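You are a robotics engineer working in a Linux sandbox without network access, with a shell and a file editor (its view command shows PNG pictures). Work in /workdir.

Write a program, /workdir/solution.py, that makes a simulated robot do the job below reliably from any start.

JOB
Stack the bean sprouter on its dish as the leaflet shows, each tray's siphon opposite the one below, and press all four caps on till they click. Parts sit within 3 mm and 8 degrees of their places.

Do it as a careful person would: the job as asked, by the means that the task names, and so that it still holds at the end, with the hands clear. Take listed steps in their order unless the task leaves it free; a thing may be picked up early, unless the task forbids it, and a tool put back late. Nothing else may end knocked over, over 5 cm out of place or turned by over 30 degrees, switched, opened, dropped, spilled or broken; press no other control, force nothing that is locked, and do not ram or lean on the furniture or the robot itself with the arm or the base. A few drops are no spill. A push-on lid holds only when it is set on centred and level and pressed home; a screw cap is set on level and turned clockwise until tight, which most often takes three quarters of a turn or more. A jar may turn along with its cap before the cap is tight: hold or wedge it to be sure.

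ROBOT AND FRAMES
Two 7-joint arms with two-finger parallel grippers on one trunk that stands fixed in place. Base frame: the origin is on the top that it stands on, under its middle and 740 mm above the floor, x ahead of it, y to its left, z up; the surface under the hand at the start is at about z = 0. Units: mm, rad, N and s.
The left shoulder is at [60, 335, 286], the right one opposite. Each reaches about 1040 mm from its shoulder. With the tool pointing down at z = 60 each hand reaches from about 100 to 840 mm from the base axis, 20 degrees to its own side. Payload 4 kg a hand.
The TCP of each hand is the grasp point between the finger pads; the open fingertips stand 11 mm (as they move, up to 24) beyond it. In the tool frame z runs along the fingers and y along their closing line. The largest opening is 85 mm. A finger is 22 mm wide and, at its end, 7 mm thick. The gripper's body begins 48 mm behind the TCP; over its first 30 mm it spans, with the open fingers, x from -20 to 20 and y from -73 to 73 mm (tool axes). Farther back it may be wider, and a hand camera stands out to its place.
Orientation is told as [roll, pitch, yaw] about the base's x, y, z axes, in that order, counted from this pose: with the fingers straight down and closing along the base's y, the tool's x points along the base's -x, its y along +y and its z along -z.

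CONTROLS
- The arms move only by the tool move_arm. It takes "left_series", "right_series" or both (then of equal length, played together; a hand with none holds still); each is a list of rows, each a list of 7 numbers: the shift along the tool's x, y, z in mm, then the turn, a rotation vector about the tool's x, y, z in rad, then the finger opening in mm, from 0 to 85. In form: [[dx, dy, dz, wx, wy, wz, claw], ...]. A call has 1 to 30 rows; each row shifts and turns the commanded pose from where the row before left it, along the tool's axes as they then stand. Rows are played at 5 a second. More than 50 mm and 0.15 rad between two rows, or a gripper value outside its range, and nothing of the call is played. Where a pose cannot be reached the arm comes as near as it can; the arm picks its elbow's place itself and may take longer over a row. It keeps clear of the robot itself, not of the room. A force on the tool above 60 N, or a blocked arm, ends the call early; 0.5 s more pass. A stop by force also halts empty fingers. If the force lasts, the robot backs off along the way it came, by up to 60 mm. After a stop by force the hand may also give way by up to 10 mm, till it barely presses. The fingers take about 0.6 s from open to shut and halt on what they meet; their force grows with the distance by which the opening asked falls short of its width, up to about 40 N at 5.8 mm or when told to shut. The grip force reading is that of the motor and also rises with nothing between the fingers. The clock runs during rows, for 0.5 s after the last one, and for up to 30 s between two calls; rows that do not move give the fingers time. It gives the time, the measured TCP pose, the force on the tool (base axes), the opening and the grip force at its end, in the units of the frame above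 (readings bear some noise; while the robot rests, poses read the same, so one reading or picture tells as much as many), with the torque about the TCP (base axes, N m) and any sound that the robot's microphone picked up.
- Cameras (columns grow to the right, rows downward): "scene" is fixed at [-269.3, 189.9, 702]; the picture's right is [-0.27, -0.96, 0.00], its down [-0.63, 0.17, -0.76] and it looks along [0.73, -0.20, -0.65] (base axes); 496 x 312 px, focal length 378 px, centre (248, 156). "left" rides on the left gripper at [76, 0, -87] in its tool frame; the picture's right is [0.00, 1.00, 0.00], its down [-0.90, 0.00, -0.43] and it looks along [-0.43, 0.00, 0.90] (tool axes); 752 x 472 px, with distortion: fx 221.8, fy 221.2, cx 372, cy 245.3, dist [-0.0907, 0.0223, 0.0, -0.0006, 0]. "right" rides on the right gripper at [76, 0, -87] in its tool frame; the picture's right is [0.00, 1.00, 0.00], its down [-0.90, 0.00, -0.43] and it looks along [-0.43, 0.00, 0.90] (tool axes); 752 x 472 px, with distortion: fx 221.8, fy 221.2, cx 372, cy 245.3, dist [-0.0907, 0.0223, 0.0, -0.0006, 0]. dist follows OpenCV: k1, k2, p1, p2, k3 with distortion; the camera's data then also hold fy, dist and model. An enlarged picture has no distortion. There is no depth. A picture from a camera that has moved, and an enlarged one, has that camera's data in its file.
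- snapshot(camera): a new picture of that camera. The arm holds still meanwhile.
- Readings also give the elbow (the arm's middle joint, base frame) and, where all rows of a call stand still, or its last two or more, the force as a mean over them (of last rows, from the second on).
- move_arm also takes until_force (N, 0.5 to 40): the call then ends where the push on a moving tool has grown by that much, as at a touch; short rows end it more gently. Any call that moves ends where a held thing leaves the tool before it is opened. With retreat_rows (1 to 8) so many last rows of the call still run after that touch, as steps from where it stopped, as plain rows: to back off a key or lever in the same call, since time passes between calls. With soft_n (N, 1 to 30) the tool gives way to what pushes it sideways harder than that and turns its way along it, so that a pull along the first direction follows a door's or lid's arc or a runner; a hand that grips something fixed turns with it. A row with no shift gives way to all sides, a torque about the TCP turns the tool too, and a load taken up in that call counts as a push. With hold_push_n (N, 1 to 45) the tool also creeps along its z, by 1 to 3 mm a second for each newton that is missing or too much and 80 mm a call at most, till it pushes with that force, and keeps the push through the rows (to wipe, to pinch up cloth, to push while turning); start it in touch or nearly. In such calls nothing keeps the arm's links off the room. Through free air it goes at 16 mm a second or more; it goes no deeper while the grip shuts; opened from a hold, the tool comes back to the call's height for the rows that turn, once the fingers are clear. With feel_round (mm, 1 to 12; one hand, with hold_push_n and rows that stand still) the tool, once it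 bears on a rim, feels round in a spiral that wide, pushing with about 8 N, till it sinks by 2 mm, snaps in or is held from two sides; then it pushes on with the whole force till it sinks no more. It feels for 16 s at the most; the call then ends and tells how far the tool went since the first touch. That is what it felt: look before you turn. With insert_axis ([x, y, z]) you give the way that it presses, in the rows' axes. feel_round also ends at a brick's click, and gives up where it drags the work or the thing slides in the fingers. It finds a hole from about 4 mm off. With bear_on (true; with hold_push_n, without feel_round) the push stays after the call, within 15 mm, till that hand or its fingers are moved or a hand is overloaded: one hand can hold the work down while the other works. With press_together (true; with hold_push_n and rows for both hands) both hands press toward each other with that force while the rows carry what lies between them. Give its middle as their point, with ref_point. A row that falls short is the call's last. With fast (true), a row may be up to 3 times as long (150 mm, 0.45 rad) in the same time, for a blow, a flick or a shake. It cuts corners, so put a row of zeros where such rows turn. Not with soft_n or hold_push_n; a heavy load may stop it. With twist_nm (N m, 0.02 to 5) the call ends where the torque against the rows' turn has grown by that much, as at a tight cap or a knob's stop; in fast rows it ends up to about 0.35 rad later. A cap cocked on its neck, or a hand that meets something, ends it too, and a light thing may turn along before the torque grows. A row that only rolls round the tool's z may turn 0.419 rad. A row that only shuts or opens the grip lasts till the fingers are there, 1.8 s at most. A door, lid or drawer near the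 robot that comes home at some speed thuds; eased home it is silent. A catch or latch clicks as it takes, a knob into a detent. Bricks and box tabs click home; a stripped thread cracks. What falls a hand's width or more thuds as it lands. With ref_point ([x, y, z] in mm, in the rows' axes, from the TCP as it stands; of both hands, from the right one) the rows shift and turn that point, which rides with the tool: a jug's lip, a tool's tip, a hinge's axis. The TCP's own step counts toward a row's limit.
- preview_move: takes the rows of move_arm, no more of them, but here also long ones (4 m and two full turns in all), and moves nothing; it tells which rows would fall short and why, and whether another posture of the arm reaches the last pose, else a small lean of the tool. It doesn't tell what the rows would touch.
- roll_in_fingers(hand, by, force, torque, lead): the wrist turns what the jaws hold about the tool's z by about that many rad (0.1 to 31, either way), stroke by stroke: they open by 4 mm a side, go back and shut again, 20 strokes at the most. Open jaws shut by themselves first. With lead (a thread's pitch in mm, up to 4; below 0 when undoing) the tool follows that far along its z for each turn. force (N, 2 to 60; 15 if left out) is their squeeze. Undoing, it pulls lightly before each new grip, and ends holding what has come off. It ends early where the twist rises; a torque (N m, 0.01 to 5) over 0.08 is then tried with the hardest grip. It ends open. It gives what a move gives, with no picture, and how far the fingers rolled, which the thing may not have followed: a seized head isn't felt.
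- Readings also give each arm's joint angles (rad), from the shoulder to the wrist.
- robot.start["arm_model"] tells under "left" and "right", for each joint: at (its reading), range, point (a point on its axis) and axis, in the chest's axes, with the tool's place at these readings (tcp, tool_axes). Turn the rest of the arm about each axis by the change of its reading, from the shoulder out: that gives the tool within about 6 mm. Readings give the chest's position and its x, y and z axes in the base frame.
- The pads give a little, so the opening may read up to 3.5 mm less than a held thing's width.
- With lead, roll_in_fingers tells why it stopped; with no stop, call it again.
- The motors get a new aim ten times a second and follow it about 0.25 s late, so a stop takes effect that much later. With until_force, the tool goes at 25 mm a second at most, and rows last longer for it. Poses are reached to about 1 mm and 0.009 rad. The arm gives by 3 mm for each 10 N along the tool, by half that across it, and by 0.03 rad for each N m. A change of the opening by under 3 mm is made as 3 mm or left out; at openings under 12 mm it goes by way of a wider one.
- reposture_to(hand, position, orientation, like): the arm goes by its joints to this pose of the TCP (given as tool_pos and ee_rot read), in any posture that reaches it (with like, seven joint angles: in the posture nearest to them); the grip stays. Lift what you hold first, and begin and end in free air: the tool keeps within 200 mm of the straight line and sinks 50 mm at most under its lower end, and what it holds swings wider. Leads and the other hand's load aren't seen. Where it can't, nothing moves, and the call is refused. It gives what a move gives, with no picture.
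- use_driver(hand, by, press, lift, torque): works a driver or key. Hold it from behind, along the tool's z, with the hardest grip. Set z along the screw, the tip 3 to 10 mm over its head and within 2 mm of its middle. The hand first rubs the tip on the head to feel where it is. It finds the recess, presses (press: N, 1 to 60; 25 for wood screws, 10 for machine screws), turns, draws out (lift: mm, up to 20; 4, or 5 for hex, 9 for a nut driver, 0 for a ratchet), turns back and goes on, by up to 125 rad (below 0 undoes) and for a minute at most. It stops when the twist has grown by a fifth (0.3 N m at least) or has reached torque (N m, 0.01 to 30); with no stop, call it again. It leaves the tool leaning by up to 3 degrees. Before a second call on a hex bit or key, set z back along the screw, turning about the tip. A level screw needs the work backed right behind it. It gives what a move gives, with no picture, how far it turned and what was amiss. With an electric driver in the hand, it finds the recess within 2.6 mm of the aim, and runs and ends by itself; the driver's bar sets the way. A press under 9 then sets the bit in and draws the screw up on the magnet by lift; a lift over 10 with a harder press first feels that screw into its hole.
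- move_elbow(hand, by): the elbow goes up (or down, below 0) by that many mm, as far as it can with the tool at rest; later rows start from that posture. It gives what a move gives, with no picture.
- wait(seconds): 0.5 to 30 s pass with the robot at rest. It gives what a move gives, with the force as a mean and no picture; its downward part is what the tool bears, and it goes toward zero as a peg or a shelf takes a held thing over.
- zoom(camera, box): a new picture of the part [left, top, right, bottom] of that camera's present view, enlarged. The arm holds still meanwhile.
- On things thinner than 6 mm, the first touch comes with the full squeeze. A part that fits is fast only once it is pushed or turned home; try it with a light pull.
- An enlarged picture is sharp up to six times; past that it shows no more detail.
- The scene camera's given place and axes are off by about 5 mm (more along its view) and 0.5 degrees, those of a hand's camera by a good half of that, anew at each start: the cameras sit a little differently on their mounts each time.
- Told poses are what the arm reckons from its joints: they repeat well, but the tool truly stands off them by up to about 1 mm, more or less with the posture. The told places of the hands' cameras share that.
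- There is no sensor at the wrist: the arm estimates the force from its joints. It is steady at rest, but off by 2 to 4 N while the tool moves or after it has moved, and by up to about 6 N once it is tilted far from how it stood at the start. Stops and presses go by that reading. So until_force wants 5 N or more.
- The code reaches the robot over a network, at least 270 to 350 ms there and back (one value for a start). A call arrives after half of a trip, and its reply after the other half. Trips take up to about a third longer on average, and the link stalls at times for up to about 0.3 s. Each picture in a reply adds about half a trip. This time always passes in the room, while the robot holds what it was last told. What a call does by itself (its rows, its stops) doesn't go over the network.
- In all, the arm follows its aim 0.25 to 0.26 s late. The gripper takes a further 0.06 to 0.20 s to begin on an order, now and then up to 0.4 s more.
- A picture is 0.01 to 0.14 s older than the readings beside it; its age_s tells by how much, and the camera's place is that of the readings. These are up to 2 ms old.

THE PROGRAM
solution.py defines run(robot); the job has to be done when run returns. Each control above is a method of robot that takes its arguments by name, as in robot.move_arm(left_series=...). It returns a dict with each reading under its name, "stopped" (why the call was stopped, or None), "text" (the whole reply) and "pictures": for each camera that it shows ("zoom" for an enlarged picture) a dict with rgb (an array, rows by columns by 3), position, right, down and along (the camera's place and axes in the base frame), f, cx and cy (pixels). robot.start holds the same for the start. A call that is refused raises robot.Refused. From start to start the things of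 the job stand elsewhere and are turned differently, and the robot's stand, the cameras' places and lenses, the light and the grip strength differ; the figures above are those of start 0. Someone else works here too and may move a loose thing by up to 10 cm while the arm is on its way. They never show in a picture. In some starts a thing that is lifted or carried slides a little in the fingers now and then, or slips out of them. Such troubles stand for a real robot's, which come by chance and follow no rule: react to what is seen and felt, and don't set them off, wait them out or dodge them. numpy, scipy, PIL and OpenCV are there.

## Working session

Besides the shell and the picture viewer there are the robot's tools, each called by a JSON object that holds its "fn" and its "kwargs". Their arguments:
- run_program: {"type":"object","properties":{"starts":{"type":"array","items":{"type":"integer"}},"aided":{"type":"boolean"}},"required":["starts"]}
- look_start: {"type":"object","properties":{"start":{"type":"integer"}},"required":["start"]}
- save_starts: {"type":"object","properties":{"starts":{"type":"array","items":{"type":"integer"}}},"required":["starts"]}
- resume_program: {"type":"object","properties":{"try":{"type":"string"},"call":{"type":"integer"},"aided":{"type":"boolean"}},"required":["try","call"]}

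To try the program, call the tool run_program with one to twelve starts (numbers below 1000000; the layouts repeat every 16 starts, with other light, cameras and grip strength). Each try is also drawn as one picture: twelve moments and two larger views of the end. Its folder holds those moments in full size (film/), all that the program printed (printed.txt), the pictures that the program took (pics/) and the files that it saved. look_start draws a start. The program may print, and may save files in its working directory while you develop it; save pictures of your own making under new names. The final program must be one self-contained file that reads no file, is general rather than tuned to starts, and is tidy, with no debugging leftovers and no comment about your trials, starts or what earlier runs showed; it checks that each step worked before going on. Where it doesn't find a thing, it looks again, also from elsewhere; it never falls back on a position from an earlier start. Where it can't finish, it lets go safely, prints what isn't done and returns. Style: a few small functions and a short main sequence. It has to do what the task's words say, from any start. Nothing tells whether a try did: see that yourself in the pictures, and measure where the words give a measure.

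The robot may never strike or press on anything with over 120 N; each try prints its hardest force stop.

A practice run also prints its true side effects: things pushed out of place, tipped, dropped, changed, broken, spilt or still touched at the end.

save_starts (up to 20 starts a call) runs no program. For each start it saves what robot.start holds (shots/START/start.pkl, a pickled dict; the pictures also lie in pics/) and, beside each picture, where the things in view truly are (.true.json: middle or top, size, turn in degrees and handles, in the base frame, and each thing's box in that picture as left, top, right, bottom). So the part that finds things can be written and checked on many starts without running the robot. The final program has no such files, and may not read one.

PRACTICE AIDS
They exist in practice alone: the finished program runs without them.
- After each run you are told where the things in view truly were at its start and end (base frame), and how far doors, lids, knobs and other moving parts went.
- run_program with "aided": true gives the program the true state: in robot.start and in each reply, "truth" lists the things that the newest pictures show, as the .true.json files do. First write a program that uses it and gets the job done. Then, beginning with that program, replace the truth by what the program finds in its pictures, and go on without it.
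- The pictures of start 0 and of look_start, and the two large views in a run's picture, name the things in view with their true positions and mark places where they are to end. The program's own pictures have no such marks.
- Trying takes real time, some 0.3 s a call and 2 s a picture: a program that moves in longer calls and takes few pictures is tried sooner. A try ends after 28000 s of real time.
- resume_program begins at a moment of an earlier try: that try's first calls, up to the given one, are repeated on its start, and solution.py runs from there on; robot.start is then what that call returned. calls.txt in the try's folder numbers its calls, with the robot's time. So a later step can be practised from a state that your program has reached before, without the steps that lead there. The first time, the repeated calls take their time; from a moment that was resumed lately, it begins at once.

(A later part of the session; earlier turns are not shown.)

```bash
cd /workdir; ls; wc -l src/*.py; cat src/a_head.py src/c_arm.py src/d_room.py
```

```text
build.py
core.py
core_v3.py
dev.py
devbase.py
ed.py
harness.py
keep
kin.py
leaf.py
lg.py
m1.txt
m2.txt
mkres.py
mock.py
mont.py
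offl.py
pic.py
pics
probe1.py
probe2.py
probe3.py
probe4.py
probe5.py
runs
shots
showfit.py
solution.py
src
start0
surv.py
t1.py
t10.py
t11.py
t12.py
t13.py
t14.py
t15.py
t16.py
t17.py
t18.py
t19.py
t2.py
t20.py
t21.py
t22.py
t23.py
t24.py
t25.py
t26.py
t3.py
t4.py
t5.py
t6.py
t7.py
t8.py
t9.py
tools_truth.py
vis.py
x007.pkl
  115 src/a_head.py
  270 src/b_vision.py
  149 src/c_arm.py
  197 src/d_room.py
  184 src/e_move.py
  102 src/f_plan.py
  223 src/g_job.py
 1240 total
"""Assemble the bean sprouter: dish, three trays with siphon caps, lid and vent cap.

Lengths are in mm and angles in rad, in the robot's base frame unless told otherwise.
A pose is a 4 x 4 matrix.
"""
from collections import namedtuple
from itertools import product
from operator import itemgetter

import cv2
import numpy as np
from numpy.linalg import inv, norm
from scipy.ndimage import gaussian_filter1d
from scipy.optimize import least_squares
from scipy.spatial.transform import Rotation

first = itemgetter(0)
UP = np.array([0.0, 0.0, 1.0])
ALL_ROUND = np.radians(np.arange(0, 360, 15))
AROUND = np.c_[np.cos(ALL_ROUND), np.sin(ALL_ROUND), 0 * ALL_ROUND]

# A part's outline is a cylinder of `radius` from `low` to `high` above its foot; `top` is its
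# whole height. The fingers close on `width`, with their tips `tips` above its foot.
Part = namedtuple("Part", "name colour radius low high top width tips")
DISH = Part("dish", "white", 79.0, 4.5, 35.7, 36.0, None, None)
GREEN, YELLOW, BLUE = TRAYS = [Part(f"{colour} tray", colour, 73.0, 6.6, 44.8, 45.0, 20.0, 22.0)
                               for colour in ("green", "yellow", "blue")]
LID = Part("lid", "white", 73.0, 7.0, 10.3, 38.0, 28.0, 14.0)
SIPHON_CAP = Part("siphon cap", "red", 9.0, 0.5, 19.8, 21.0, 18.0, 6.5)
VENT_CAP = Part("vent cap", "green", 15.8, 0.5, 16.7, 18.0, 32.0, 4.5)
CAPS = [SIPHON_CAP, VENT_CAP]
LEAFLET_ORDER = [GREEN, SIPHON_CAP, YELLOW, SIPHON_CAP, BLUE, SIPHON_CAP, LID, VENT_CAP]

SKIRT = 6.9            # how deep a tray or the lid nests in the part below
TRAY_FLOOR = 10.7      # where a siphon cap's foot ends up, above the tray's foot
SIPHON_OUT = 45.0      # the siphon's distance from the tray's axis
SIPHON_TOP = 24.0      # the height of the edge of its head
LID_SHOULDER = 28.0    # where the vent cap's foot ends up, above the lid's foot

# The leaflet leans back from its front edge; its coloured drawings, as (across, height).
LEAFLET_HALF, LEAFLET_TOP, LEAFLET_DEPTH, LEAFLET_LEAN = 212.0, 267.0, 195.0, 0.535
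LEAFLET_SPOTS = {
    "green": [(-50, 200), (45, 178), (15, 172), (-155, 42), (-27, 15), (126, 37), (-114, 74)],
    "yellow": [(150, 205), (-150, 92), (-120, 128), (-27, 27)],
    "blue": [(-50, 128), (52, 95), (25, 138), (-27, 42)],
    "red": [(50, 198), (50, 121), (-152, 121), (90, 231), (90, 154), (-112, 154)],
    "white": [(u, z) for u in (-190, -88, 112, 192) for z in (25, 105, 185)] + [(45, 30), (90, 255)],
}


class Trouble(Exception):
    """A step did not work out as it should."""


def best_of(rated):
    """Of (rating, thing) pairs, the thing that is rated highest; None if all are rated -inf."""
    rating, thing = max(rated, key=first, default=(-np.inf, None))
    return thing if rating > -np.inf else None


# ---------------------------------------------------------------- geometry

def turn(vector):
    return cv2.Rodrigues(np.asarray(vector, float))[0]


def heading(angle):
    """Level unit vectors at these angles."""
    return np.stack([np.cos(angle), np.sin(angle), np.zeros_like(angle)], -1)


def bearing(vector):
    return np.arctan2(vector[1], vector[0])


def wrap(angle):
    return (angle + np.pi) % (2 * np.pi) - np.pi


def apart(a, b):
    """Level distance."""
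    return norm((a - b)[..., :2], axis=-1)


def pitched(swing, pitch):
    """Axes turned about z and then about their own y."""
    return turn(UP * swing) @ turn([0, pitch, 0])


def lean_to(axis):
    """The shortest turn that takes the vertical to `axis`."""
    normal = np.cross(UP, axis)
    return turn(normal / (norm(normal) + 1e-12) * np.arccos(np.clip(axis[2], -1, 1)))


def frame(origin, axes=np.eye(3)):
    pose = np.eye(4)
    pose[:3, :3], pose[:3, 3] = axes, origin
    return pose


def carried(pose, points):
    """Points given in the pose's own frame, in the frame that the pose is given in."""
    return points @ pose[:3, :3].T + pose[:3, 3]


def raised(pose, height):
    return frame(UP * height) @ pose


def backed(pose, distance):
    """A tool pose drawn back along the fingers."""
    return pose @ frame(-UP * distance)


# ---------------------------------------------------------------- the arms

SHOULDER = np.array([60.0, 330.0, 286.0])
UPPER_ARM, FOREARM, HAND = LINKS = np.array([420.8, 314.3, 309.5])
FINGERS = 24.3         # how far the nearly shut fingertips stand beyond the TCP
WIDE_OPEN = 85.0
HOVER = 85.0           # how far back from a grasp the hand stands to look
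LIFT = 70.0            # how far a part is lifted before it is carried
TOUCH = 8.0            # N

# Balls that cover the hand: x, y, z in the tool frame, and radius. The fingers' are by the pads.
HAND_BALLS = np.array([(0, 0, -63, 24), (0, 50, -63, 24), (0, -50, -63, 24), (0, 25, -88, 28),
                       (0, -25, -88, 28), (0, 0, -118, 40), (0, 0, -160, 44), (0, 0, -210, 48),
                       (0, 0, -260, 48), (70, 0, -100, 28), (50, 25, -165, 24), (50, -25, -165, 24)], float)
FINGER_BALLS = np.array([(0, 4, 14, 12), (0, 7, -6, 13), (0, 14, -30, 18)], float)


def tool_axes(facing, tilt=0.0):
    """Tool axes with the camera towards `facing` and the fingers leaning that way by `tilt`."""
    return pitched(facing + np.pi, np.pi + tilt)


class Arm:
    """One arm with its hand and camera. It is kept in an upright plane, the elbow up.

    A posture is (swing, shoulder, elbow, and the wrist's twist, bend and roll).
    """

    def __init__(self, robot, name, room):
        self.robot, self.name, self.room = robot, name, room
        self.side = 1 if name == "left" else -1
        self.shoulder = SHOULDER * [1, self.side, 1]
        self.reading, self.gap, self.mount = robot.start, WIDE_OPEN, np.zeros(6)
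        self.lens, self.lens_pose, self.aim = View(robot.start["pictures"][name]), self.pose, self.pose
        self.rest = frame([450, 320 * self.side, 640], tool_axes(0.0, np.pi / 4))
        self.load, self.hold, self.clicked, self.gauged = None, None, False, False
        self.resting = self.balls(self.posture(self.rest), WIDE_OPEN)

    @property
    def other(self):
        return next(arm for arm in self.room.arms if arm is not self)

    def read(self, key):
        return np.array(self.reading[f"{self.name}_{key}"])

    @property
    def pose(self):
        turned = Rotation.from_euler("xyz", self.read("ee_rot")).as_matrix()
        return frame(self.read("tool_pos"), turned @ tool_axes(np.pi))

    def is_at(self, pose, within=5.0):
        difference = self.pose - pose
        return norm(difference[:3, 3]) < within and norm(difference[:3, :3]) < 0.1

    def holds(self, item):
        """Whether the opening fits the item; a cap that was astray may be held across its corners."""
        return -4.0 < self.read("finger_gap") - item.part.width < (11.0 if item.astray else 2.5)

    def posture(self, pose):
        wrist = backed(pose, HAND)[:3, 3] - self.shoulder
        elbow = np.arccos(np.clip((wrist @ wrist - UPPER_ARM ** 2 - FOREARM ** 2)
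                                  / (2 * UPPER_ARM * FOREARM), -1, 1))
        shoulder = (np.arctan2(norm(wrist[:2]), wrist[2])
                    - np.arctan2(FOREARM * np.sin(elbow), UPPER_ARM + FOREARM * np.cos(elbow)))
        axes = pitched(bearing(wrist), shoulder + elbow).T @ pose[:3, :3]
        x, y, z = axes[:, 2]
        twist = np.arctan2(2 * x * y, x * x - y * y + 0.001) / 2
        bend = np.arctan2(x * np.cos(twist) + y * np.sin(twist), z)
        return np.array([bearing(wrist), shoulder, elbow, twist, bend,
                         bearing(-axes[:, 0] @ pitched(twist, bend))])

    def reaches(self, pose):
        swing, _, elbow, twist, bend, roll = np.abs(self.posture(pose))
        return swing < 2.3 and 0.4 < elbow < 2.42 and twist < 1.2 and bend < 1.95 and roll < 2.6

    def chain(self, posture):
        """The places of the elbow and the wrist in that posture, and the tool's pose."""
        swing, shoulder, elbow, twist, bend, roll = posture
        forearm = pitched(swing, shoulder + elbow)
        axes = forearm @ pitched(twist, bend) @ turn(UP * (roll + np.pi))
        links = np.array([pitched(swing, shoulder)[:, 2], forearm[:, 2], axes[:, 2]]) * LINKS[:, None]
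        elbow, wrist, tool = self.shoulder + np.cumsum(links, 0)
        return elbow, wrist, frame(tool, axes)

    def balls(self, posture, gap, loaded=False):
        """Balls (x, y, z, radius) that cover the arm in that posture, and what it holds if `loaded`."""
        elbow, wrist, pose = self.chain(posture)
        links = np.r_[np.linspace(self.shoulder, elbow, 7)[3:], np.linspace(elbow, wrist, 6)[1:]]
        finger = FINGER_BALLS + [0, gap / 2, 0, 0]
        hand = np.r_[HAND_BALLS, finger, finger * [1, -1, 1, 1]]
        if loaded and self.load:
            hand = np.r_[hand, part_balls(self.load.part, self.hold)]
        return np.r_[np.c_[links, np.full(len(links), 56.0)], np.c_[carried(pose, hand[:, :3]), hand[:, 3]]]

    def call(self, control, **arguments):
        try:
            return getattr(self.robot, control)(**arguments)
        except self.robot.Refused as refusal:
            raise Trouble(f"the {self.name} arm refused {control}: {refusal}") from None

    def act(self, control, aim, **arguments):
        """Run a control that takes the commanded pose to `aim`; True if it was stopped early."""
        self.reading = self.call(control, **arguments)
        self.aim = self.pose if self.reading["stopped"] else aim
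        self.clicked |= any(sound in str(self.reading.get("heard")) for sound in ("snap", "click"))
        if self.load and not self.holds(self.load):
            part, self.load = self.load.part, None
            raise Trouble(f"the {part.name} slipped out of the fingers")
        return bool(self.reading["stopped"])

    def swing(self, pose):
        """Go to the pose by the joints."""
        swing, shoulder, elbow, twist, bend, roll = self.posture(pose)
        angles = Rotation.from_matrix(pose[:3, :3] @ tool_axes(np.pi).T).as_euler("xyz")
        self.act("reposture_to", pose, hand=self.name, position=pose[:3, 3].tolist(), orientation=angles.tolist(),
                 like=[-self.side * swing, shoulder, 0.0, elbow, self.side * twist, bend, self.side * roll])
        if not self.is_at(pose):
            raise Trouble(f"the {self.name} arm was held up on its way")

    def slide(self, pose, step=15.0, **options):
        """Go to the pose in a straight line; True if it was stopped early."""
        way = inv(self.aim) @ pose
        spin = Rotation.from_matrix(way[:3, :3]).as_rotvec()
        count = int(np.clip(np.ceil(max(norm(way[:3, 3]) / step, norm(spin) / 0.05)), 1, 30))
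        rows = [[*way[:3, 3] @ turn(spin * k / count) / count, *spin / count] for k in range(count)]
        return self.play(rows, **options)

    def play(self, rows, **options):
        series, aim = [[*map(float, row), self.gap] for row in rows], self.aim
        for row in series:
            aim = aim @ frame(row[:3], turn(row[3:6]))
        return self.act("move_arm", aim, **{f"{self.name}_series": series}, **options)

    def grip(self, gap):
        self.gap = float(gap)
        self.play(np.zeros((2, 6)))

    def snapshot(self):
        return View(self.call("snapshot", camera=self.name)["pictures"][self.name], self.mount)

    def zoom(self, item):
        """An enlarged picture of the item."""
        ring = AROUND * (item.part.radius + 16)
        points = carried(self.lens_pose @ inv(self.pose) @ item.pose, np.r_[ring, ring + UP * item.part.top])
        pixels = np.clip(self.lens.project(points), 0, self.lens.size).astype(int)
        box = [*pixels.min(0).tolist(), *pixels.max(0).tolist()]
        return View(self.call("zoom", camera=self.name, box=box)["pictures"]["zoom"], self.mount)


# ---------------------------------------------------------------- the table and what is on it

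# The robot's own stands, as upright cylinders (x, y, radius, top), and its camera pole as balls.
STANDS = np.array([(-12, 0, 53, 52), (23, 0, 28, 106), (-30, 0, 34, 106), (-95, 0, 40, 106),
                   (60, 330, 56, 340), (60, -330, 56, 340)], float)
POLE = np.linspace((-10, 0, 100, 26), (-190, 0, 700, 30), 24)


class Item:
    """A part and its pose: the origin at its foot, z along its axis, x towards a tray's siphon."""

    def __init__(self, part, foot, axis=UP):
        self.part, self.pose = part, frame(foot, lean_to(axis))
        self.siphon, self.capped = None, False
        self.astray = part in CAPS and foot[2] > 5      # fallen into a tray, where it may lie in any way

    @property
    def foot(self):
        return self.pose[:3, 3]

    @property
    def axis(self):
        return self.pose[:3, 2]

    @property
    def yaw(self):
        return bearing(self.pose[:3, 0])

    @property
    def upright(self):
        return self.axis[2] > 0.7

    @property
    def base(self):
        """The point under its middle on which it rests, even if it has toppled."""
        if self.upright:
            return self.foot
        half = self.part.top / 2
        return self.foot + self.axis * half - UP * (half if self.axis[2] < -0.7 else self.part.radius)

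    def place(self, view, foot, axis):
        """Take on the measured foot and axis, and the turn that the view shows a tray to have."""
        yaw = self.yaw
        siphon = find_siphon(view, self.part, foot, axis) if self.part in TRAYS and not self.capped else None
        if siphon is not None:
            local = (siphon - foot) @ lean_to(axis)
            yaw, self.siphon = bearing(local), norm(local[:2])
        self.pose = frame(foot, lean_to(axis) @ turn(UP * yaw))

    def drop(self, pose):
        """It is let go on the table in that pose, and comes to stand or to lie."""
        self.pose, self.astray = pose, False
        if self.upright:
            self.settle(0.0)
        else:
            self.pose = frame([*self.foot[:2], self.part.radius], pitched(bearing(self.axis), np.pi / 2))

    def settle(self, level):
        """It stands upright at that level."""
        self.pose = frame([*self.foot[:2], level], turn(UP * self.yaw))


def part_balls(part, pose):
    """Balls (x, y, z, radius) that cover a part."""
    if part in CAPS:
        return np.r_[carried(pose, UP * part.top / 2), part.radius + 4][None]
    centres = np.r_[AROUND[::2] * (part.radius - 22), [[0, 0, 0]]] + UP * 23
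    return np.c_[carried(pose, centres), np.full(len(centres), 25.0)]


class Room:
    """The arms and what is known around them: the leaflet, the wall, the loose parts, the stack."""

    def __init__(self, robot):
        self.arms = [Arm(robot, name, self) for name in ("left", "right")]
        self.leaflet, self.wall = None, None
        self.loose, self.stack, self.centres, self.todo = [], [], [], list(LEAFLET_ORDER)

    def place_leaflet(self, views):
        """Find the leaflet, which also tells on which side the wall is."""
        front, angle, score = find_leaflet(views)
        if score > 0.25:
            self.leaflet = frame(front, turn(UP * angle))
            normal = heading(np.round(angle / (np.pi / 2)) * np.pi / 2)
            rear = carried(self.leaflet, np.array([LEAFLET_DEPTH, 0, 0]))
            self.wall = normal, max(rear @ normal, 410.0)

    def leaflet_gaps(self, points):
        back, across, height = carried(inv(self.leaflet), points).T
        slope = np.hypot(1, LEAFLET_LEAN)
        front = (height * LEAFLET_LEAN - back) / slope
        beyond = np.where(front > 0, (back * LEAFLET_LEAN + height) / slope - LEAFLET_TOP * slope,
                          np.maximum(height - LEAFLET_TOP, back - LEAFLET_DEPTH))
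        return norm(np.maximum([front, beyond, np.abs(across) - LEAFLET_HALF], 0), axis=0) - 15

    def gaps(self, points, without=()):
        """How far each point is from the nearest thing but the table and the arms."""
        items = [(*item.base[:2], item.part.radius, item.base[2] + item.part.top)
                 for item in self.loose + self.stack if item not in without and not item.astray]
        cylinders = np.array([*STANDS, *items])
        beside = apart(points[:, None], cylinders[:, :3]) - cylinders[:, 2]
        above = points[:, 2:] - cylinders[:, 3]
        outside = np.hypot(np.maximum(beside, 0), np.maximum(above, 0))
        gaps = [(outside + np.minimum(np.maximum(beside, above), 0)).min(1),
                (norm(points[:, None] - POLE[:, :3], axis=-1) - POLE[:, 3]).min(1)]
        if self.leaflet is not None:
            gaps += [self.leaflet_gaps(points), self.wall[1] - points @ self.wall[0]]
        return np.min(gaps, 0)

    def clearance(self, balls, without=()):
        return (self.gaps(balls[:, :3], without) - balls[:, 3]).min()

    def around(self, item):
        """The item and what it stands in or on."""
        return [other for other in self.loose + self.stack if apart(other.base, item.base) < other.part.radius]

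    def host(self, cap):
        """The part in which a cap is astray."""
        hosts = [item for item in self.loose + self.stack[-1:] if item.part not in CAPS]
        return min(hosts, key=lambda host: apart(host.foot, cap.foot))

    def sightings(self, views, part, level=0.0, without=()):
        """(weight, foot) of the places where the views show such a part, the surest first."""
        found = [(misfit, foot) for view in views for misfit, foot in spot(view, part, level)
                 if -90 < foot[0] < 1100 and abs(foot[1]) < 620
                 and self.gaps(np.linspace(foot + UP * part.top, view.origin, 40), without).min() > -8]
        places = []
        for misfit, foot in sorted(found, key=first):
            place = next((place for place in places if apart(place[1], foot) < 20), None)
            if place:
                place[0] += 1.5 - misfit
            else:
                places.append([1.5 - misfit, foot])
        return sorted(places, key=first, reverse=True)

    def strays(self, views, part):
        """Sightings of a fallen part: of a cap in a tray or on the lid, of a tray or the lid on anything."""
        if part not in CAPS:
            return list(spot_askew(views, part))
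        return [place for host in self.stack[-1:] + self.loose if host.part not in CAPS
                for place in self.sightings(views, part, host.foot[2] + TRAY_FLOOR, self.around(host))
                if apart(place[1], host.foot) < 65]

    def take_stock(self, views):
        """Find the stack and the loose parts anew; True if all of them are well seen."""
        self.loose = []
        top = self.stack[-1] if self.stack else Item(DISH, np.zeros(3))
        found = [place for place in self.sightings(views, top.part, top.foot[2], self.stack)
                 if not self.stack or apart(place[1], top.foot) < 130][:1]
        for _, foot in found:
            self.stack = self.stack or [top]
            self.shift_stack(foot)
        for part in sorted(dict.fromkeys(self.todo), key=lambda part: -part.radius):
            places = self.sightings(views, part) + (self.strays(views, part) if part is self.todo[0] else [])
            places = sorted(places, key=first, reverse=True)[:self.todo.count(part)]
            self.loose += [Item(part, *place[1:]) for place in places]
            found += places
        return len(found) > len(self.todo) and all(place[0] > 0.9 for place in found)

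    def notice(self, view, wanted):
        """Follow the wanted item, and whatever has plainly been moved, to where the view shows it."""
        for item in self.loose + self.stack[-1:]:
            if item.upright and item.axis[2] < 0.997:
                continue
            twins = [other.base for other in self.loose if other is not item and other.part is item.part]
            places = [(apart(foot, item.base), weight, foot)
                      for weight, foot in self.sightings([view], item.part, item.base[2], self.around(item))
                      if all(apart(foot, twin) > 15 for twin in twins)]
            distance, weight, foot = min(places, key=first, default=(np.inf, 0, None))
            if distance < 130 and (item is wanted and distance > 4 or distance > 20 and weight > 0.9):
                if item in self.stack:
                    self.shift_stack(foot)
                else:
                    item.pose = frame(foot - item.base) @ item.pose

    def shift_stack(self, foot):
        """The stack's top is seen there."""
        shift = frame((foot - self.stack[-1].foot) * [1, 1, 0])
        for item in self.stack:
            item.pose = shift @ item.pose

    def centre_stack(self, foot, weight=1):
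        """The stack's top is measured there; earlier measurements count too, unless it was moved."""
        self.shift_stack(foot)
        if self.centres and apart(np.mean(self.centres, 0), foot) > 4.5:
            self.centres = []
        self.centres += [foot] * weight

    def seat(self, part):
        """Where the part's foot belongs on the stack; trays and lid keep to its mean axis."""
        top = self.stack[-1]
        if part is SIPHON_CAP:
            return carried(top.pose, np.array([top.siphon, 0, TRAY_FLOOR]))
        if part is VENT_CAP:
            return top.foot + UP * LID_SHOULDER
        off = (np.mean(self.centres or [top.foot], 0) - top.foot) * [1, 1, 0]
        return top.foot + off / max(1.0, norm(off) / 2) + UP * (top.part.top - SKIRT)
```

```bash
cd /workdir; cat src/e_move.py src/f_plan.py
```

```text
# ---------------------------------------------------------------- getting about

def clearance(arm, posture, gap, without=(), in_air=False):
    """How far the arm is from everything, the other arm at rest included.

    In the air, what it holds counts too, and the fingers must keep off the table.
    """
    balls, other = arm.balls(posture, gap, in_air), arm.other.resting
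    between = norm(balls[:, None, :3] - other[:, :3], axis=-1) - balls[:, 3:] - other[:, 3]
    lowest = balls if in_air else balls[:-2 * len(FINGER_BALLS)]
    return min(arm.room.clearance(balls, without), between.min() - 15, (lowest[:, 2] - lowest[:, 3]).min() - 15)


def rate(arm, poses, gap, without=(), in_air=False):
    """How good these poses are for the arm; -inf if one is out of reach or touches something."""
    if not all(arm.reaches(pose) for pose in poses):
        return -np.inf
    postures = [arm.posture(pose) for pose in poses]
    spare = min(clearance(arm, posture, gap, without, in_air) for posture in postures)
    _, _, elbow, twist, _, roll = postures[0]
    effort = (2 * abs(elbow - 1.5) + 2 * abs(twist) + abs(roll)
              + 1.5 * np.abs(postures[0] - arm.posture(arm.pose)).sum())
    return min(spare, 20) - effort if spare > 3 else -np.inf


def lifted(arm, pose, height):
    """The pose raised to that height; by the shoulder alone where the wrist could not follow."""
    rise = height - pose[2, 3]
    if arm.reaches(raised(pose, rise)):
        return raised(pose, rise)
    return arm.chain(arm.posture(pose) - [0, rise / apart(pose[:3, 3], arm.shoulder), 0, 0, 0, 0])[2]


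def routes(arm, goal):
    """Lists of poses that lead to the goal, the lowest and plainest first."""
    here = arm.pose
    way, middle = (goal - here)[:3, 3], (arm.posture(here) + arm.posture(goal)) / 2
    if arm.load and way[2] > 30 and norm(way[:2]) > 100:
        yield [raised(goal, -way[2]), goal]
    if arm.load and way[2] > 30 and norm(way[:2]) > 230:
        near = frame(-170 * heading(bearing(way))) @ goal
        yield [raised(near, -way[2]), near, goal]
    for height in (0, 160, 210, 260, 320, 380, 440):
        rise, fall = ([lifted(arm, pose, height)] if pose[2, 3] < height - 10 else [] for pose in (here, goal))
        yield rise + fall + [goal]
        for swing in (middle[0], 0.0, -0.5 * arm.side):
            wrist = frame(arm.shoulder + heading(swing) * 330, arm.chain([swing, *middle[1:]])[2][:3, :3])
            via = backed(wrist, -HAND)
            yield rise + [raised(via, max(height, min(here[2, 3], goal[2, 3], 160)) - via[2, 3])] + fall + [goal]


def travel(arm, goal):
    """Take the arm to the goal through free air, with the other arm out of the way."""
    if arm.is_at(goal):
        return
    if goal is not arm.rest:
        travel(arm.other, arm.other.rest)
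    gap, best, legs = max(arm.gap, arm.read("finger_gap")), 2.0, None
    for route in (route for route in routes(arm, goal) if all(map(arm.reaches, route[:-1]))):
        postures = [arm.posture(pose) for pose in [arm.pose] + route]
        clearances = [clearance(arm, posture, gap, in_air=True)
                      for leg in zip(postures, postures[1:]) for posture in np.linspace(*leg, 25)]
        spare = min(clearances) - min(clearances[0], clearances[-1], 25) + 20
        if spare > best:
            best, legs = spare, list(zip(postures, postures[1:], route))
        if spare > 17:
            break
    if legs is None:
        raise Trouble(f"there is no free way for the {arm.name} arm")
    for start, end, pose in legs:
        pieces = int(np.abs(end - start)[:4].max() / 0.8) + 1
        for posture in np.linspace(start, end, pieces + 1)[1:-1]:
            arm.swing(arm.chain(posture)[2])
        arm.swing(pose)


# ---------------------------------------------------------------- looking

# Where a hand goes to look over the table: x, y to its own side, z, and the camera's side.
LOOKOUTS = [(400, 270, 400, 0.0), (430, 200, 400, np.pi / 2), (430, 200, 400, -np.pi / 2),
            (620, 150, 330, 1.9), (300, 120, 330, 1.0), (450, 420, 300, 0.0)]

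# From where a hand looks at the dish to gauge its camera: the dish in the tool frame, and the roll.
GAUGE_VIEWS = [((0, 0, 90), -1.9), ((0, 0, 90), 0.0), ((0, 0, 90), 1.9),
               ((0, 110, 170), 0.8), ((-100, -60, 170), -0.8)]


def first_look(room):
    """Lift the hands over everything and turn them about; the views on the way."""
    for arm in room.arms:
        arm.slide(raised(arm.pose, 400 - arm.pose[2, 3]), step=30)
    views = [arm.snapshot() for arm in room.arms]
    for arm in sorted(room.arms, key=lambda arm: -abs(arm.pose[1, 3])):
        sideways = -arm.side * np.sign(arm.read("joint angles")[6]) * np.pi / 2
        for x, y, facing in ((430, 230, sideways), (400, 270, 0.0)):
            arm.swing(frame([x, y * arm.side, 400], tool_axes(facing)))
            views.append(arm.snapshot())
    return views


def survey(room, views=()):
    """Look over the table from more and more places till all that is needed is well seen."""
    views = list(views)
    for x, y, z, facing in LOOKOUTS:
        if views and room.leaflet is None:
            room.place_leaflet(views)
        if views and room.take_stock(views) and room.leaflet is not None:
            return
        for arm in room.arms:
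            pose = frame([x, y * arm.side, z], tool_axes(facing * arm.side))
            if rate(arm, [pose], WIDE_OPEN) > -np.inf:
                travel(arm, pose)
                views.append(arm.snapshot())
    room.take_stock(views)


def viewpoint(arm, item, offsets, facings=ALL_ROUND):
    """The best pose that has the middle of the item's top at one of these tool-frame offsets."""
    top = item.foot + UP * item.part.top
    poses = [frame(top, tool_axes(facing)) @ frame(-np.array(offset)) for offset in offsets for facing in facings]
    return best_of((rate(arm, [pose], max(arm.gap, 30), in_air=True), pose) for pose in poses)


def gauge_poses(arm, item):
    """Poses from which the hand's camera sees the item from several sides."""
    for offset, roll in GAUGE_VIEWS:
        facings = bearing(item.foot - arm.shoulder) + roll + np.array([0, -0.4, 0.4])
        poses = [viewpoint(arm, item, [offset + UP * rise], facings) for rise in (0, 50, 110)]
        yield from [pose for pose in poses if pose is not None][:1]


def gauge(arm):
    """Find how the hand's camera truly sits, from views of the stack's rim."""
    top, pictures = arm.room.stack[-1], []
    for pose in gauge_poses(arm, top):
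        travel(arm, pose)
        if not pictures:
            arm.room.notice(arm.snapshot(), top)
        pictures.append(arm.zoom(top).picture)
    mount, foot, error = fit_mount(pictures, top.part, top.foot)
    if error > 0.5:
        raise Trouble(f"the {arm.name} camera could not be gauged")
    arm.mount, arm.gauged = mount, True
    arm.room.centre_stack(foot, weight=3)


def measure(arm, item):
    """Measure a tray, the lid or the dish from where the hand stands."""
    arm.room.notice(arm.snapshot(), item)
    view, seated = arm.zoom(item), item in arm.room.stack
    foot, axis, share = fit(view, item.part, item.foot, item.axis, 2.0, 0.0001 if seated else 0.05)
    if share < 0.4:
        raise Trouble(f"the {item.part.name} is not to be seen where it was")
    level = item.foot[2] if seated else 0.0
    if seated:
        arm.room.centre_stack(foot)
    item.place(view, foot, axis)
    if seated or abs(foot[2]) < 2.5 and norm(axis[:2]) < 0.025:
        item.settle(level)


def measure_cap(arm, item):
    """Measure a loose cap; of one that is astray, only its place and the part that it lies in."""
    if item.astray:
        measure(arm, arm.room.host(item))
    arm.room.notice(arm.snapshot(), item)
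    pose = find_cap(arm.zoom(item), item.part, item.base, item.axis)
    if pose is None:
        raise Trouble(f"the {item.part.name} is not to be seen where it was")
    item.pose = pose
    if item.astray:
        item.pose = frame(item.base)


def measure_hold(arm):
    """Measure how the held item sits in the fingers."""
    item = arm.load
    item.pose = arm.pose @ arm.hold
    view, lean = arm.zoom(item), 0.001 if item.part in CAPS else 0.05
    foot, axis, share = fit(view, item.part, item.foot, item.axis, 3.0, lean, reach=10.0)
    if share < 0.25:
        raise Trouble(f"the {item.part.name} sits badly in the fingers")
    item.place(view, foot, axis)
    arm.hold = inv(arm.pose) @ item.pose
# ---------------------------------------------------------------- planning

TILTS = np.radians([-35, -28, -20, -12, 0, 12, 24, 34, 42, 49, 55, 62])
LEANS = np.radians([0, 20, -20, 90, 105, -90, 179])      # a cap that is let go at 20 degrees rocks upright
TABLE_SPOTS = np.mgrid[150:800:33, -330:331:33, :1].reshape(3, -1).T.astype(float)


def grasp_pose(item, facing, tilt):
    """The tool's pose with the ends of the pads on the item's axis, clear of what lies below."""
    axes = lean_to(item.axis if item.upright else UP) @ tool_axes(facing, tilt)
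    across, _, along = item.axis @ axes
    height = max(0.0, (item.part.tips if item.upright else 2.5) - 10 * along + 11 * abs(across))
    pose = backed(frame(item.foot + item.axis * height, axes), FINGERS - 10)
    lowest = backed(pose, -FINGERS)[2, 3] - 11 * abs(axes[2, 0])
    return raised(pose, max(0.0, item.base[2] + 2.5 - lowest))


def leeway(pose, tray):
    """How far fingers that close in the tray keep from its wall, its post and its siphon."""
    swept = carried(inv(tray.pose) @ pose, np.mgrid[-11:12:5.5, -26:27:4, :1].reshape(3, -1).T)
    out = apart(swept, 0.0)
    return min(69 - out.max(), out.min() - 10, apart(swept, (tray.siphon or 0) * heading(0.0)).min() - 7)


def grasps(room, item, tilts):
    """(rating, arm, pose) of the ways in which a hand can take the item, the best first."""
    without, ways = room.around(item), []
    for arm, tilt, aside in product(room.arms, *([[0], range(-9, 10, 3)] if item.astray else [tilts, [0]])):
        ahead = bearing(item.foot - arm.shoulder) + np.array([0, -0.2, 0.2, -0.45, 0.45, -0.8, 0.8])
        lengthwise = bearing(item.axis) + np.array([0, np.pi])
        for facing in lengthwise if abs(item.axis[2]) < 0.7 else ahead if tilt else ALL_ROUND:
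            pose = grasp_pose(item, facing, tilt) @ frame([aside, 0, 0])
            rating = rate(arm, [backed(pose, HOVER), pose, raised(pose, LIFT)], item.part.width + 18, without)
            cramped = max(0, 3 - leeway(pose, room.host(item))) if item.astray else 0
            if rating > -np.inf and cramped < 7:
                ways.append((rating - 8 * abs(np.sin(tilt)) - 12 * cramped - 3 * abs(aside), arm, pose))
    return sorted(ways, key=first, reverse=True)


def seating(arm, item, hold):
    """The best pose for the tool to seat the item when it holds it so; None if there is none."""
    top, seat = arm.room.stack[-1], arm.room.seat(item.part)
    keyed = item.siphon is not None and top.part in TRAYS
    poses = [frame(seat, turn(UP * yaw)) @ inv(hold) for yaw in ([top.yaw + np.pi] if keyed else ALL_ROUND)]
    if item.part is SIPHON_CAP:     # the fingers have room to open only along the tray's wall
        poses = [pose for pose in poses if abs(pose[:3, 1] @ top.pose[:3, 0]) < 0.43]
    return best_of((rate(arm, [raised(pose, 40), pose], item.part.width + 12, [item, *arm.room.stack]), pose)
                   for pose in poses)


def direct_way(room, item):
    """(arm, grasp) to take the item from above and seat it; None if there is no such way."""
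    for _, arm, pose in grasps(room, item, [0]) if item.upright and not item.astray else []:
        holds = [inv(pose) @ item.pose @ frame(0.0, turn(UP * slack)) for slack in (-0.12, 0.12)]
        if all(seating(arm, item, hold) is not None for hold in holds):
            return arm, pose


def handy_spots(room, item):
    """Free places on the table, the nearest first, from which a hand can take the item to the stack."""
    trial = Item(item.part, np.zeros(3))
    hold = inv(grasp_pose(trial, 0.0, 0.0))
    arms = [arm for arm in room.arms if seating(arm, trial, hold) is not None]

    def handy(arm, foot):
        poses = [grasp_pose(Item(item.part, foot), facing, 0.0) for facing in ALL_ROUND[::3]]
        return 300 < apart(foot, arm.shoulder) < 675 and 4 <= sum(
            rate(arm, [backed(pose, HOVER), pose], item.part.width + 30, [item]) > -np.inf for pose in poses)

    return [foot for foot in sorted(TABLE_SPOTS, key=lambda foot: apart(foot, item.foot))
            if room.clearance(part_balls(item.part, frame(foot)), [item]) > 25
            and any(handy(arm, foot) for arm in arms)]


def setting_down(arm, item, hold, spots, leans):
    """The tool's pose that sets the item on the first of the spots within the arm's reach, or None.

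    The item leans outwards as it is let go. Where a cap is left lying, the hand must be able to
    take it from beyond.
    """
    closing, held = hold[1, :3], np.arctan2(hold[0, 2], -hold[2, 2])
    leans = [lean for lean in leans if -0.7 < wrap(held - lean) < 1.15]
    for lean, roll, foot in product(leans, [0] if item.upright else [0, 2.4, -2.4], spots):
        facing = bearing(foot - arm.shoulder) + roll
        height = item.part.radius * abs(np.sin(lean)) - item.part.top * min(0, np.cos(lean))
        axes = turn(UP * (facing - np.pi / 2 - bearing(closing))) @ turn(-closing * lean)
        pose = frame(foot + UP * height, axes) @ inv(hold)
        poses = [backed(pose, HOVER), raised(pose, LIFT), pose]
        if abs(lean) > 1:
            beyond = frame(foot + UP * 25, tool_axes(bearing(axes[:, 2]), TILTS[0]))
            poses += [backed(beyond, HOVER), beyond]
        if rate(arm, poses, item.part.width + 18, [item]) > -np.inf:
            return pose


def detour(room, item):
    """(arm, grasp) to take the item in any way and set it down handier."""
    spots, ways = handy_spots(room, item), grasps(room, item, TILTS)
    for lean, (_, arm, pose) in product(LEANS[:1] if item.upright else LEANS, ways):
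        if setting_down(arm, item, inv(pose) @ item.pose, spots, [lean]) is not None:
            return arm, pose
    raise Trouble(f"no hand can get at the {item.part.name}")
```

```bash
cd /workdir; cat src/g_job.py; cat ed.py build.py
```

```text
# ---------------------------------------------------------------- handling

def approach(room, item):
    """Hover over the item till it is measured from the hand that will take it; that hand and its grasp."""
    looked = None
    for _ in range(6):
        arm, grasp = direct_way(room, item) or detour(room, item)
        if looked is arm and arm.is_at(backed(grasp, HOVER), 20):
            return arm, grasp
        travel(arm, backed(grasp, HOVER))
        (measure_cap if item.part in CAPS else measure)(arm, item)
        looked = arm
    raise Trouble(f"the {item.part.name} keeps moving")


def take(arm, item, grasp):
    """Close in from the hover, grip the item and lift it."""
    arm.gap = item.part.width + 18
    arm.slide(backed(grasp, 55))
    if arm.slide(grasp, step=4, until_force=TOUCH):
        raise Trouble(f"the fingers met something on the way to the {item.part.name}")
    arm.grip(0)
    if not arm.holds(item):
        raise Trouble(f"the fingers missed the {item.part.name}")
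    arm.room.loose.remove(item)
    arm.load, arm.hold = item, inv(arm.pose) @ item.pose
    arm.slide(raised(arm.pose, LIFT), step=10)


def lower(arm, pose):
    """Lower the tool to the pose till it bears; by how much it stays above it."""
    if not arm.slide(raised(pose, 22), step=5, until_force=TOUCH):
        arm.slide(raised(pose, -4), step=2, until_force=TOUCH)
    return arm.pose[2, 3] - pose[2, 3]


def release(arm):
    item, arm.load = arm.load, None
    item.pose = arm.pose @ arm.hold
    arm.room.loose.append(item)
    arm.grip(arm.read("finger_gap") + 12)


def withdraw(arm):
    arm.slide(backed(arm.pose, 50), step=10)
    arm.gap = WIDE_OPEN
    arm.slide(backed(arm.pose, HOVER - 50))


def set_down(arm):
    """Put the held item on a free spot of the table."""
    item = arm.load
    item.pose = arm.pose @ arm.hold
    pose = setting_down(arm, item, arm.hold, handy_spots(arm.room, item), LEANS[:1] if item.upright else LEANS)
    if pose is None:
        raise Trouble(f"there is no room to set the {item.part.name} down")
    travel(arm, raised(pose, LIFT))
    if lower(arm, pose) > 12:
        arm.slide(raised(pose, LIFT))
        arm.room.loose.append(Item(DISH, pose[:3, 3] * [1, 1, 0]))      # an obstacle till the next survey
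        raise Trouble(f"something lies where the {item.part.name} was to be set down")
    release(arm)
    item.drop(pose @ arm.hold)
    withdraw(arm)


def free_hands(room):
    """Set down what is held and lift the hands clear."""
    for arm in room.arms:
        if arm.load:
            set_down(arm)
        elif arm.gap < WIDE_OPEN:
            if arm.gap == 0:
                arm.grip(min(arm.read("finger_gap") + 12, WIDE_OPEN - 1))
            withdraw(arm)


def fetch(room, part):
    """Get such a part into a hand that can seat it; that hand."""
    items = [item for item in room.loose if item.part is part]
    if not items:
        raise Trouble(f"the {part.name} was not found")
    item = min(items, key=lambda item: (not item.astray, apart(item.base, room.stack[-1].foot)))
    for _ in range(5):
        arm, grasp = approach(room, item)
        direct = direct_way(room, item)
        take(arm, item, grasp)
        if direct:
            return arm
        set_down(arm)
    raise Trouble(f"the {part.name} could not be brought near")


# ---------------------------------------------------------------- the job

def seat_pose(arm):
    """The tool's pose that seats the held item."""
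    pose = seating(arm, arm.load, arm.hold)
    if pose is None:
        raise Trouble(f"the {arm.name} hand cannot seat the {arm.load.part.name}")
    return pose


def line_up(arm):
    """Look at the stack and the held item once more; the tool's pose that seats the item."""
    top, lookout = arm.room.stack[-1], raised(seat_pose(arm), 50)
    if arm.load.part not in CAPS:
        beside = [(90, 145, 140), (90, -145, 140)]
        lookout = viewpoint(arm, top, beside, [bearing(lookout[:3, 0])])
        lookout = viewpoint(arm, top, beside) if lookout is None else lookout
        if lookout is None:
            raise Trouble("there is no place from which to see the stack")
    travel(arm, lookout)
    measure(arm, top)
    travel(arm, raised(seat_pose(arm), 50))
    measure_hold(arm)
    if arm.load.part in TRAYS and arm.load.siphon is None:
        raise Trouble(f"the siphon of the {arm.load.part.name} was not seen")
    return seat_pose(arm)


def stack_on(arm):
    """Set the held tray or lid on the stack and see that it sits right."""
    room, item, top = arm.room, arm.load, arm.room.stack[-1]
    pose = line_up(arm)
    if lower(arm, pose) > 4.5:
        arm.slide(raised(pose, 50))
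        raise Trouble(f"the {item.part.name} did not go down into the {top.part.name}")
    release(arm)
    withdraw(arm)
    measure(arm, item)
    seat = room.seat(item.part)
    turned = abs(wrap(item.yaw - top.yaw - np.pi)) if item.part in TRAYS and top.part in TRAYS else 0.0
    if norm(item.foot - seat) > 2.5 or norm(item.axis[:2]) > 0.025 or turned > np.radians(5):
        raise Trouble(f"the {item.part.name} does not sit right")
    item.settle(seat[2])
    room.loose.remove(item)
    room.stack.append(item)


def slip_on(arm, pose):
    """Lower the held cap over its spigot; where it catches on the head, try round the lowest spot."""
    lowest, centre, aim = np.inf, pose, pose
    for attempt in range(16):
        short = lower(arm, aim)
        if -3 < short < 4:
            return
        if not 0 < short < 21:
            break
        if short < lowest:
            lowest, centre = short, frame((arm.pose - pose)[:3, 3] * [1, 1, 0]) @ pose
        aim = frame(1.3 * heading(2.4 * attempt)) @ centre
    arm.slide(raised(pose, 50))
    raise Trouble(f"the {arm.load.part.name} did not go over its spigot")


def press(arm, item):
    """Push on the cap with the shut fingertips, harder and harder till it clicks."""
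    top = [*item.foot[:2], arm.room.seat(item.part)[2] + item.part.top + FINGERS]
    on_top = frame(top, tool_axes(bearing(arm.pose[:3, 0])))
    arm.slide(raised(on_top, 10), step=8)
    arm.grip(0)
    arm.slide(raised(on_top, -3), step=2, until_force=TOUCH)
    # The push leans towards the shoulder, or the arm would creep outwards and drag the tray along.
    way = 0.085 * heading(bearing(arm.shoulder - item.foot)) - UP
    step = np.r_[3 * way @ on_top[:3, :3], 0, 0, 0]
    for steps in range(1, 15):
        arm.play([step / 2] * 2)
        if arm.clicked or arm.read("contact_force")[2] > 48 or arm.pose[2, 3] < on_top[2, 3] - 5:
            break
    arm.play([-step] * (steps + 1))


def press_on(arm):
    """Set the held cap on its spigot and press it home."""
    item, pose = arm.load, line_up(arm)
    arm.clicked = False
    slip_on(arm, pose)
    release(arm)
    if not arm.clicked:
        press(arm, item)
    withdraw(arm)
    if not arm.clicked:
        raise Trouble(f"the {item.part.name} did not click")
    arm.room.loose.remove(item)
    arm.room.stack[-1].capped = True


def add(room, part):
    """Do the leaflet's next step; after a mishap, look over the table and try again."""
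    for attempt in range(6):
        try:
            if attempt:
                free_hands(room)
                survey(room)
            if not room.stack:
                raise Trouble("the dish was not found")
            for arm in room.arms:
                if not arm.gauged:
                    gauge(arm)
            (press_on if part in CAPS else stack_on)(fetch(room, part))
            room.todo.remove(part)
            return
        except Trouble as trouble:
            print(f"Trouble: {trouble}.")
    raise Trouble(f"the {part.name} could not be put on")


def run(robot):
    room = Room(robot)
    try:
        survey(room, first_look(room))
        for part in LEAFLET_ORDER:
            add(room, part)
        print("The sprouter is stacked and all four caps have clicked.")
    except Trouble as trouble:
        print(f"Giving up: {trouble}. Not put on: {', '.join(part.name for part in room.todo)}.")
    try:
        free_hands(room)
        for arm in room.arms:
            travel(arm, arm.rest)
    except Trouble as trouble:
        print(f"The hands could not be put to rest: {trouble}.")
def sub(f,*pairs):
    f='/workdir/src/'+f;s=open(f).read()
    for a,b in zip(pairs[::2],pairs[1::2]):
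        assert s.count(a)==1,(s.count(a),a)
        s=s.replace(a,b)
    open(f,'w').write(s)
def block(f,start,end,new):
    f='/workdir/src/'+f;s=open(f).read();a=s.index(start);b=s.index(end,a+1) if end else len(s)
    open(f,'w').write(s[:a]+new+s[b:])
import sys,glob
s=''.join(open(f).read().rstrip('\n')+'\n\n\n' for f in sorted(glob.glob('/workdir/src/[a-z]_*.py'))).rstrip('\n')+'\n'
open('/workdir/core.py','w').write(s)
if 'final' in sys.argv: open('/workdir/solution.py','w').write(s)
elif 'dev' in sys.argv: open('/workdir/solution.py','w').write(s+'\n\n'+open('/workdir/harness.py').read())
```

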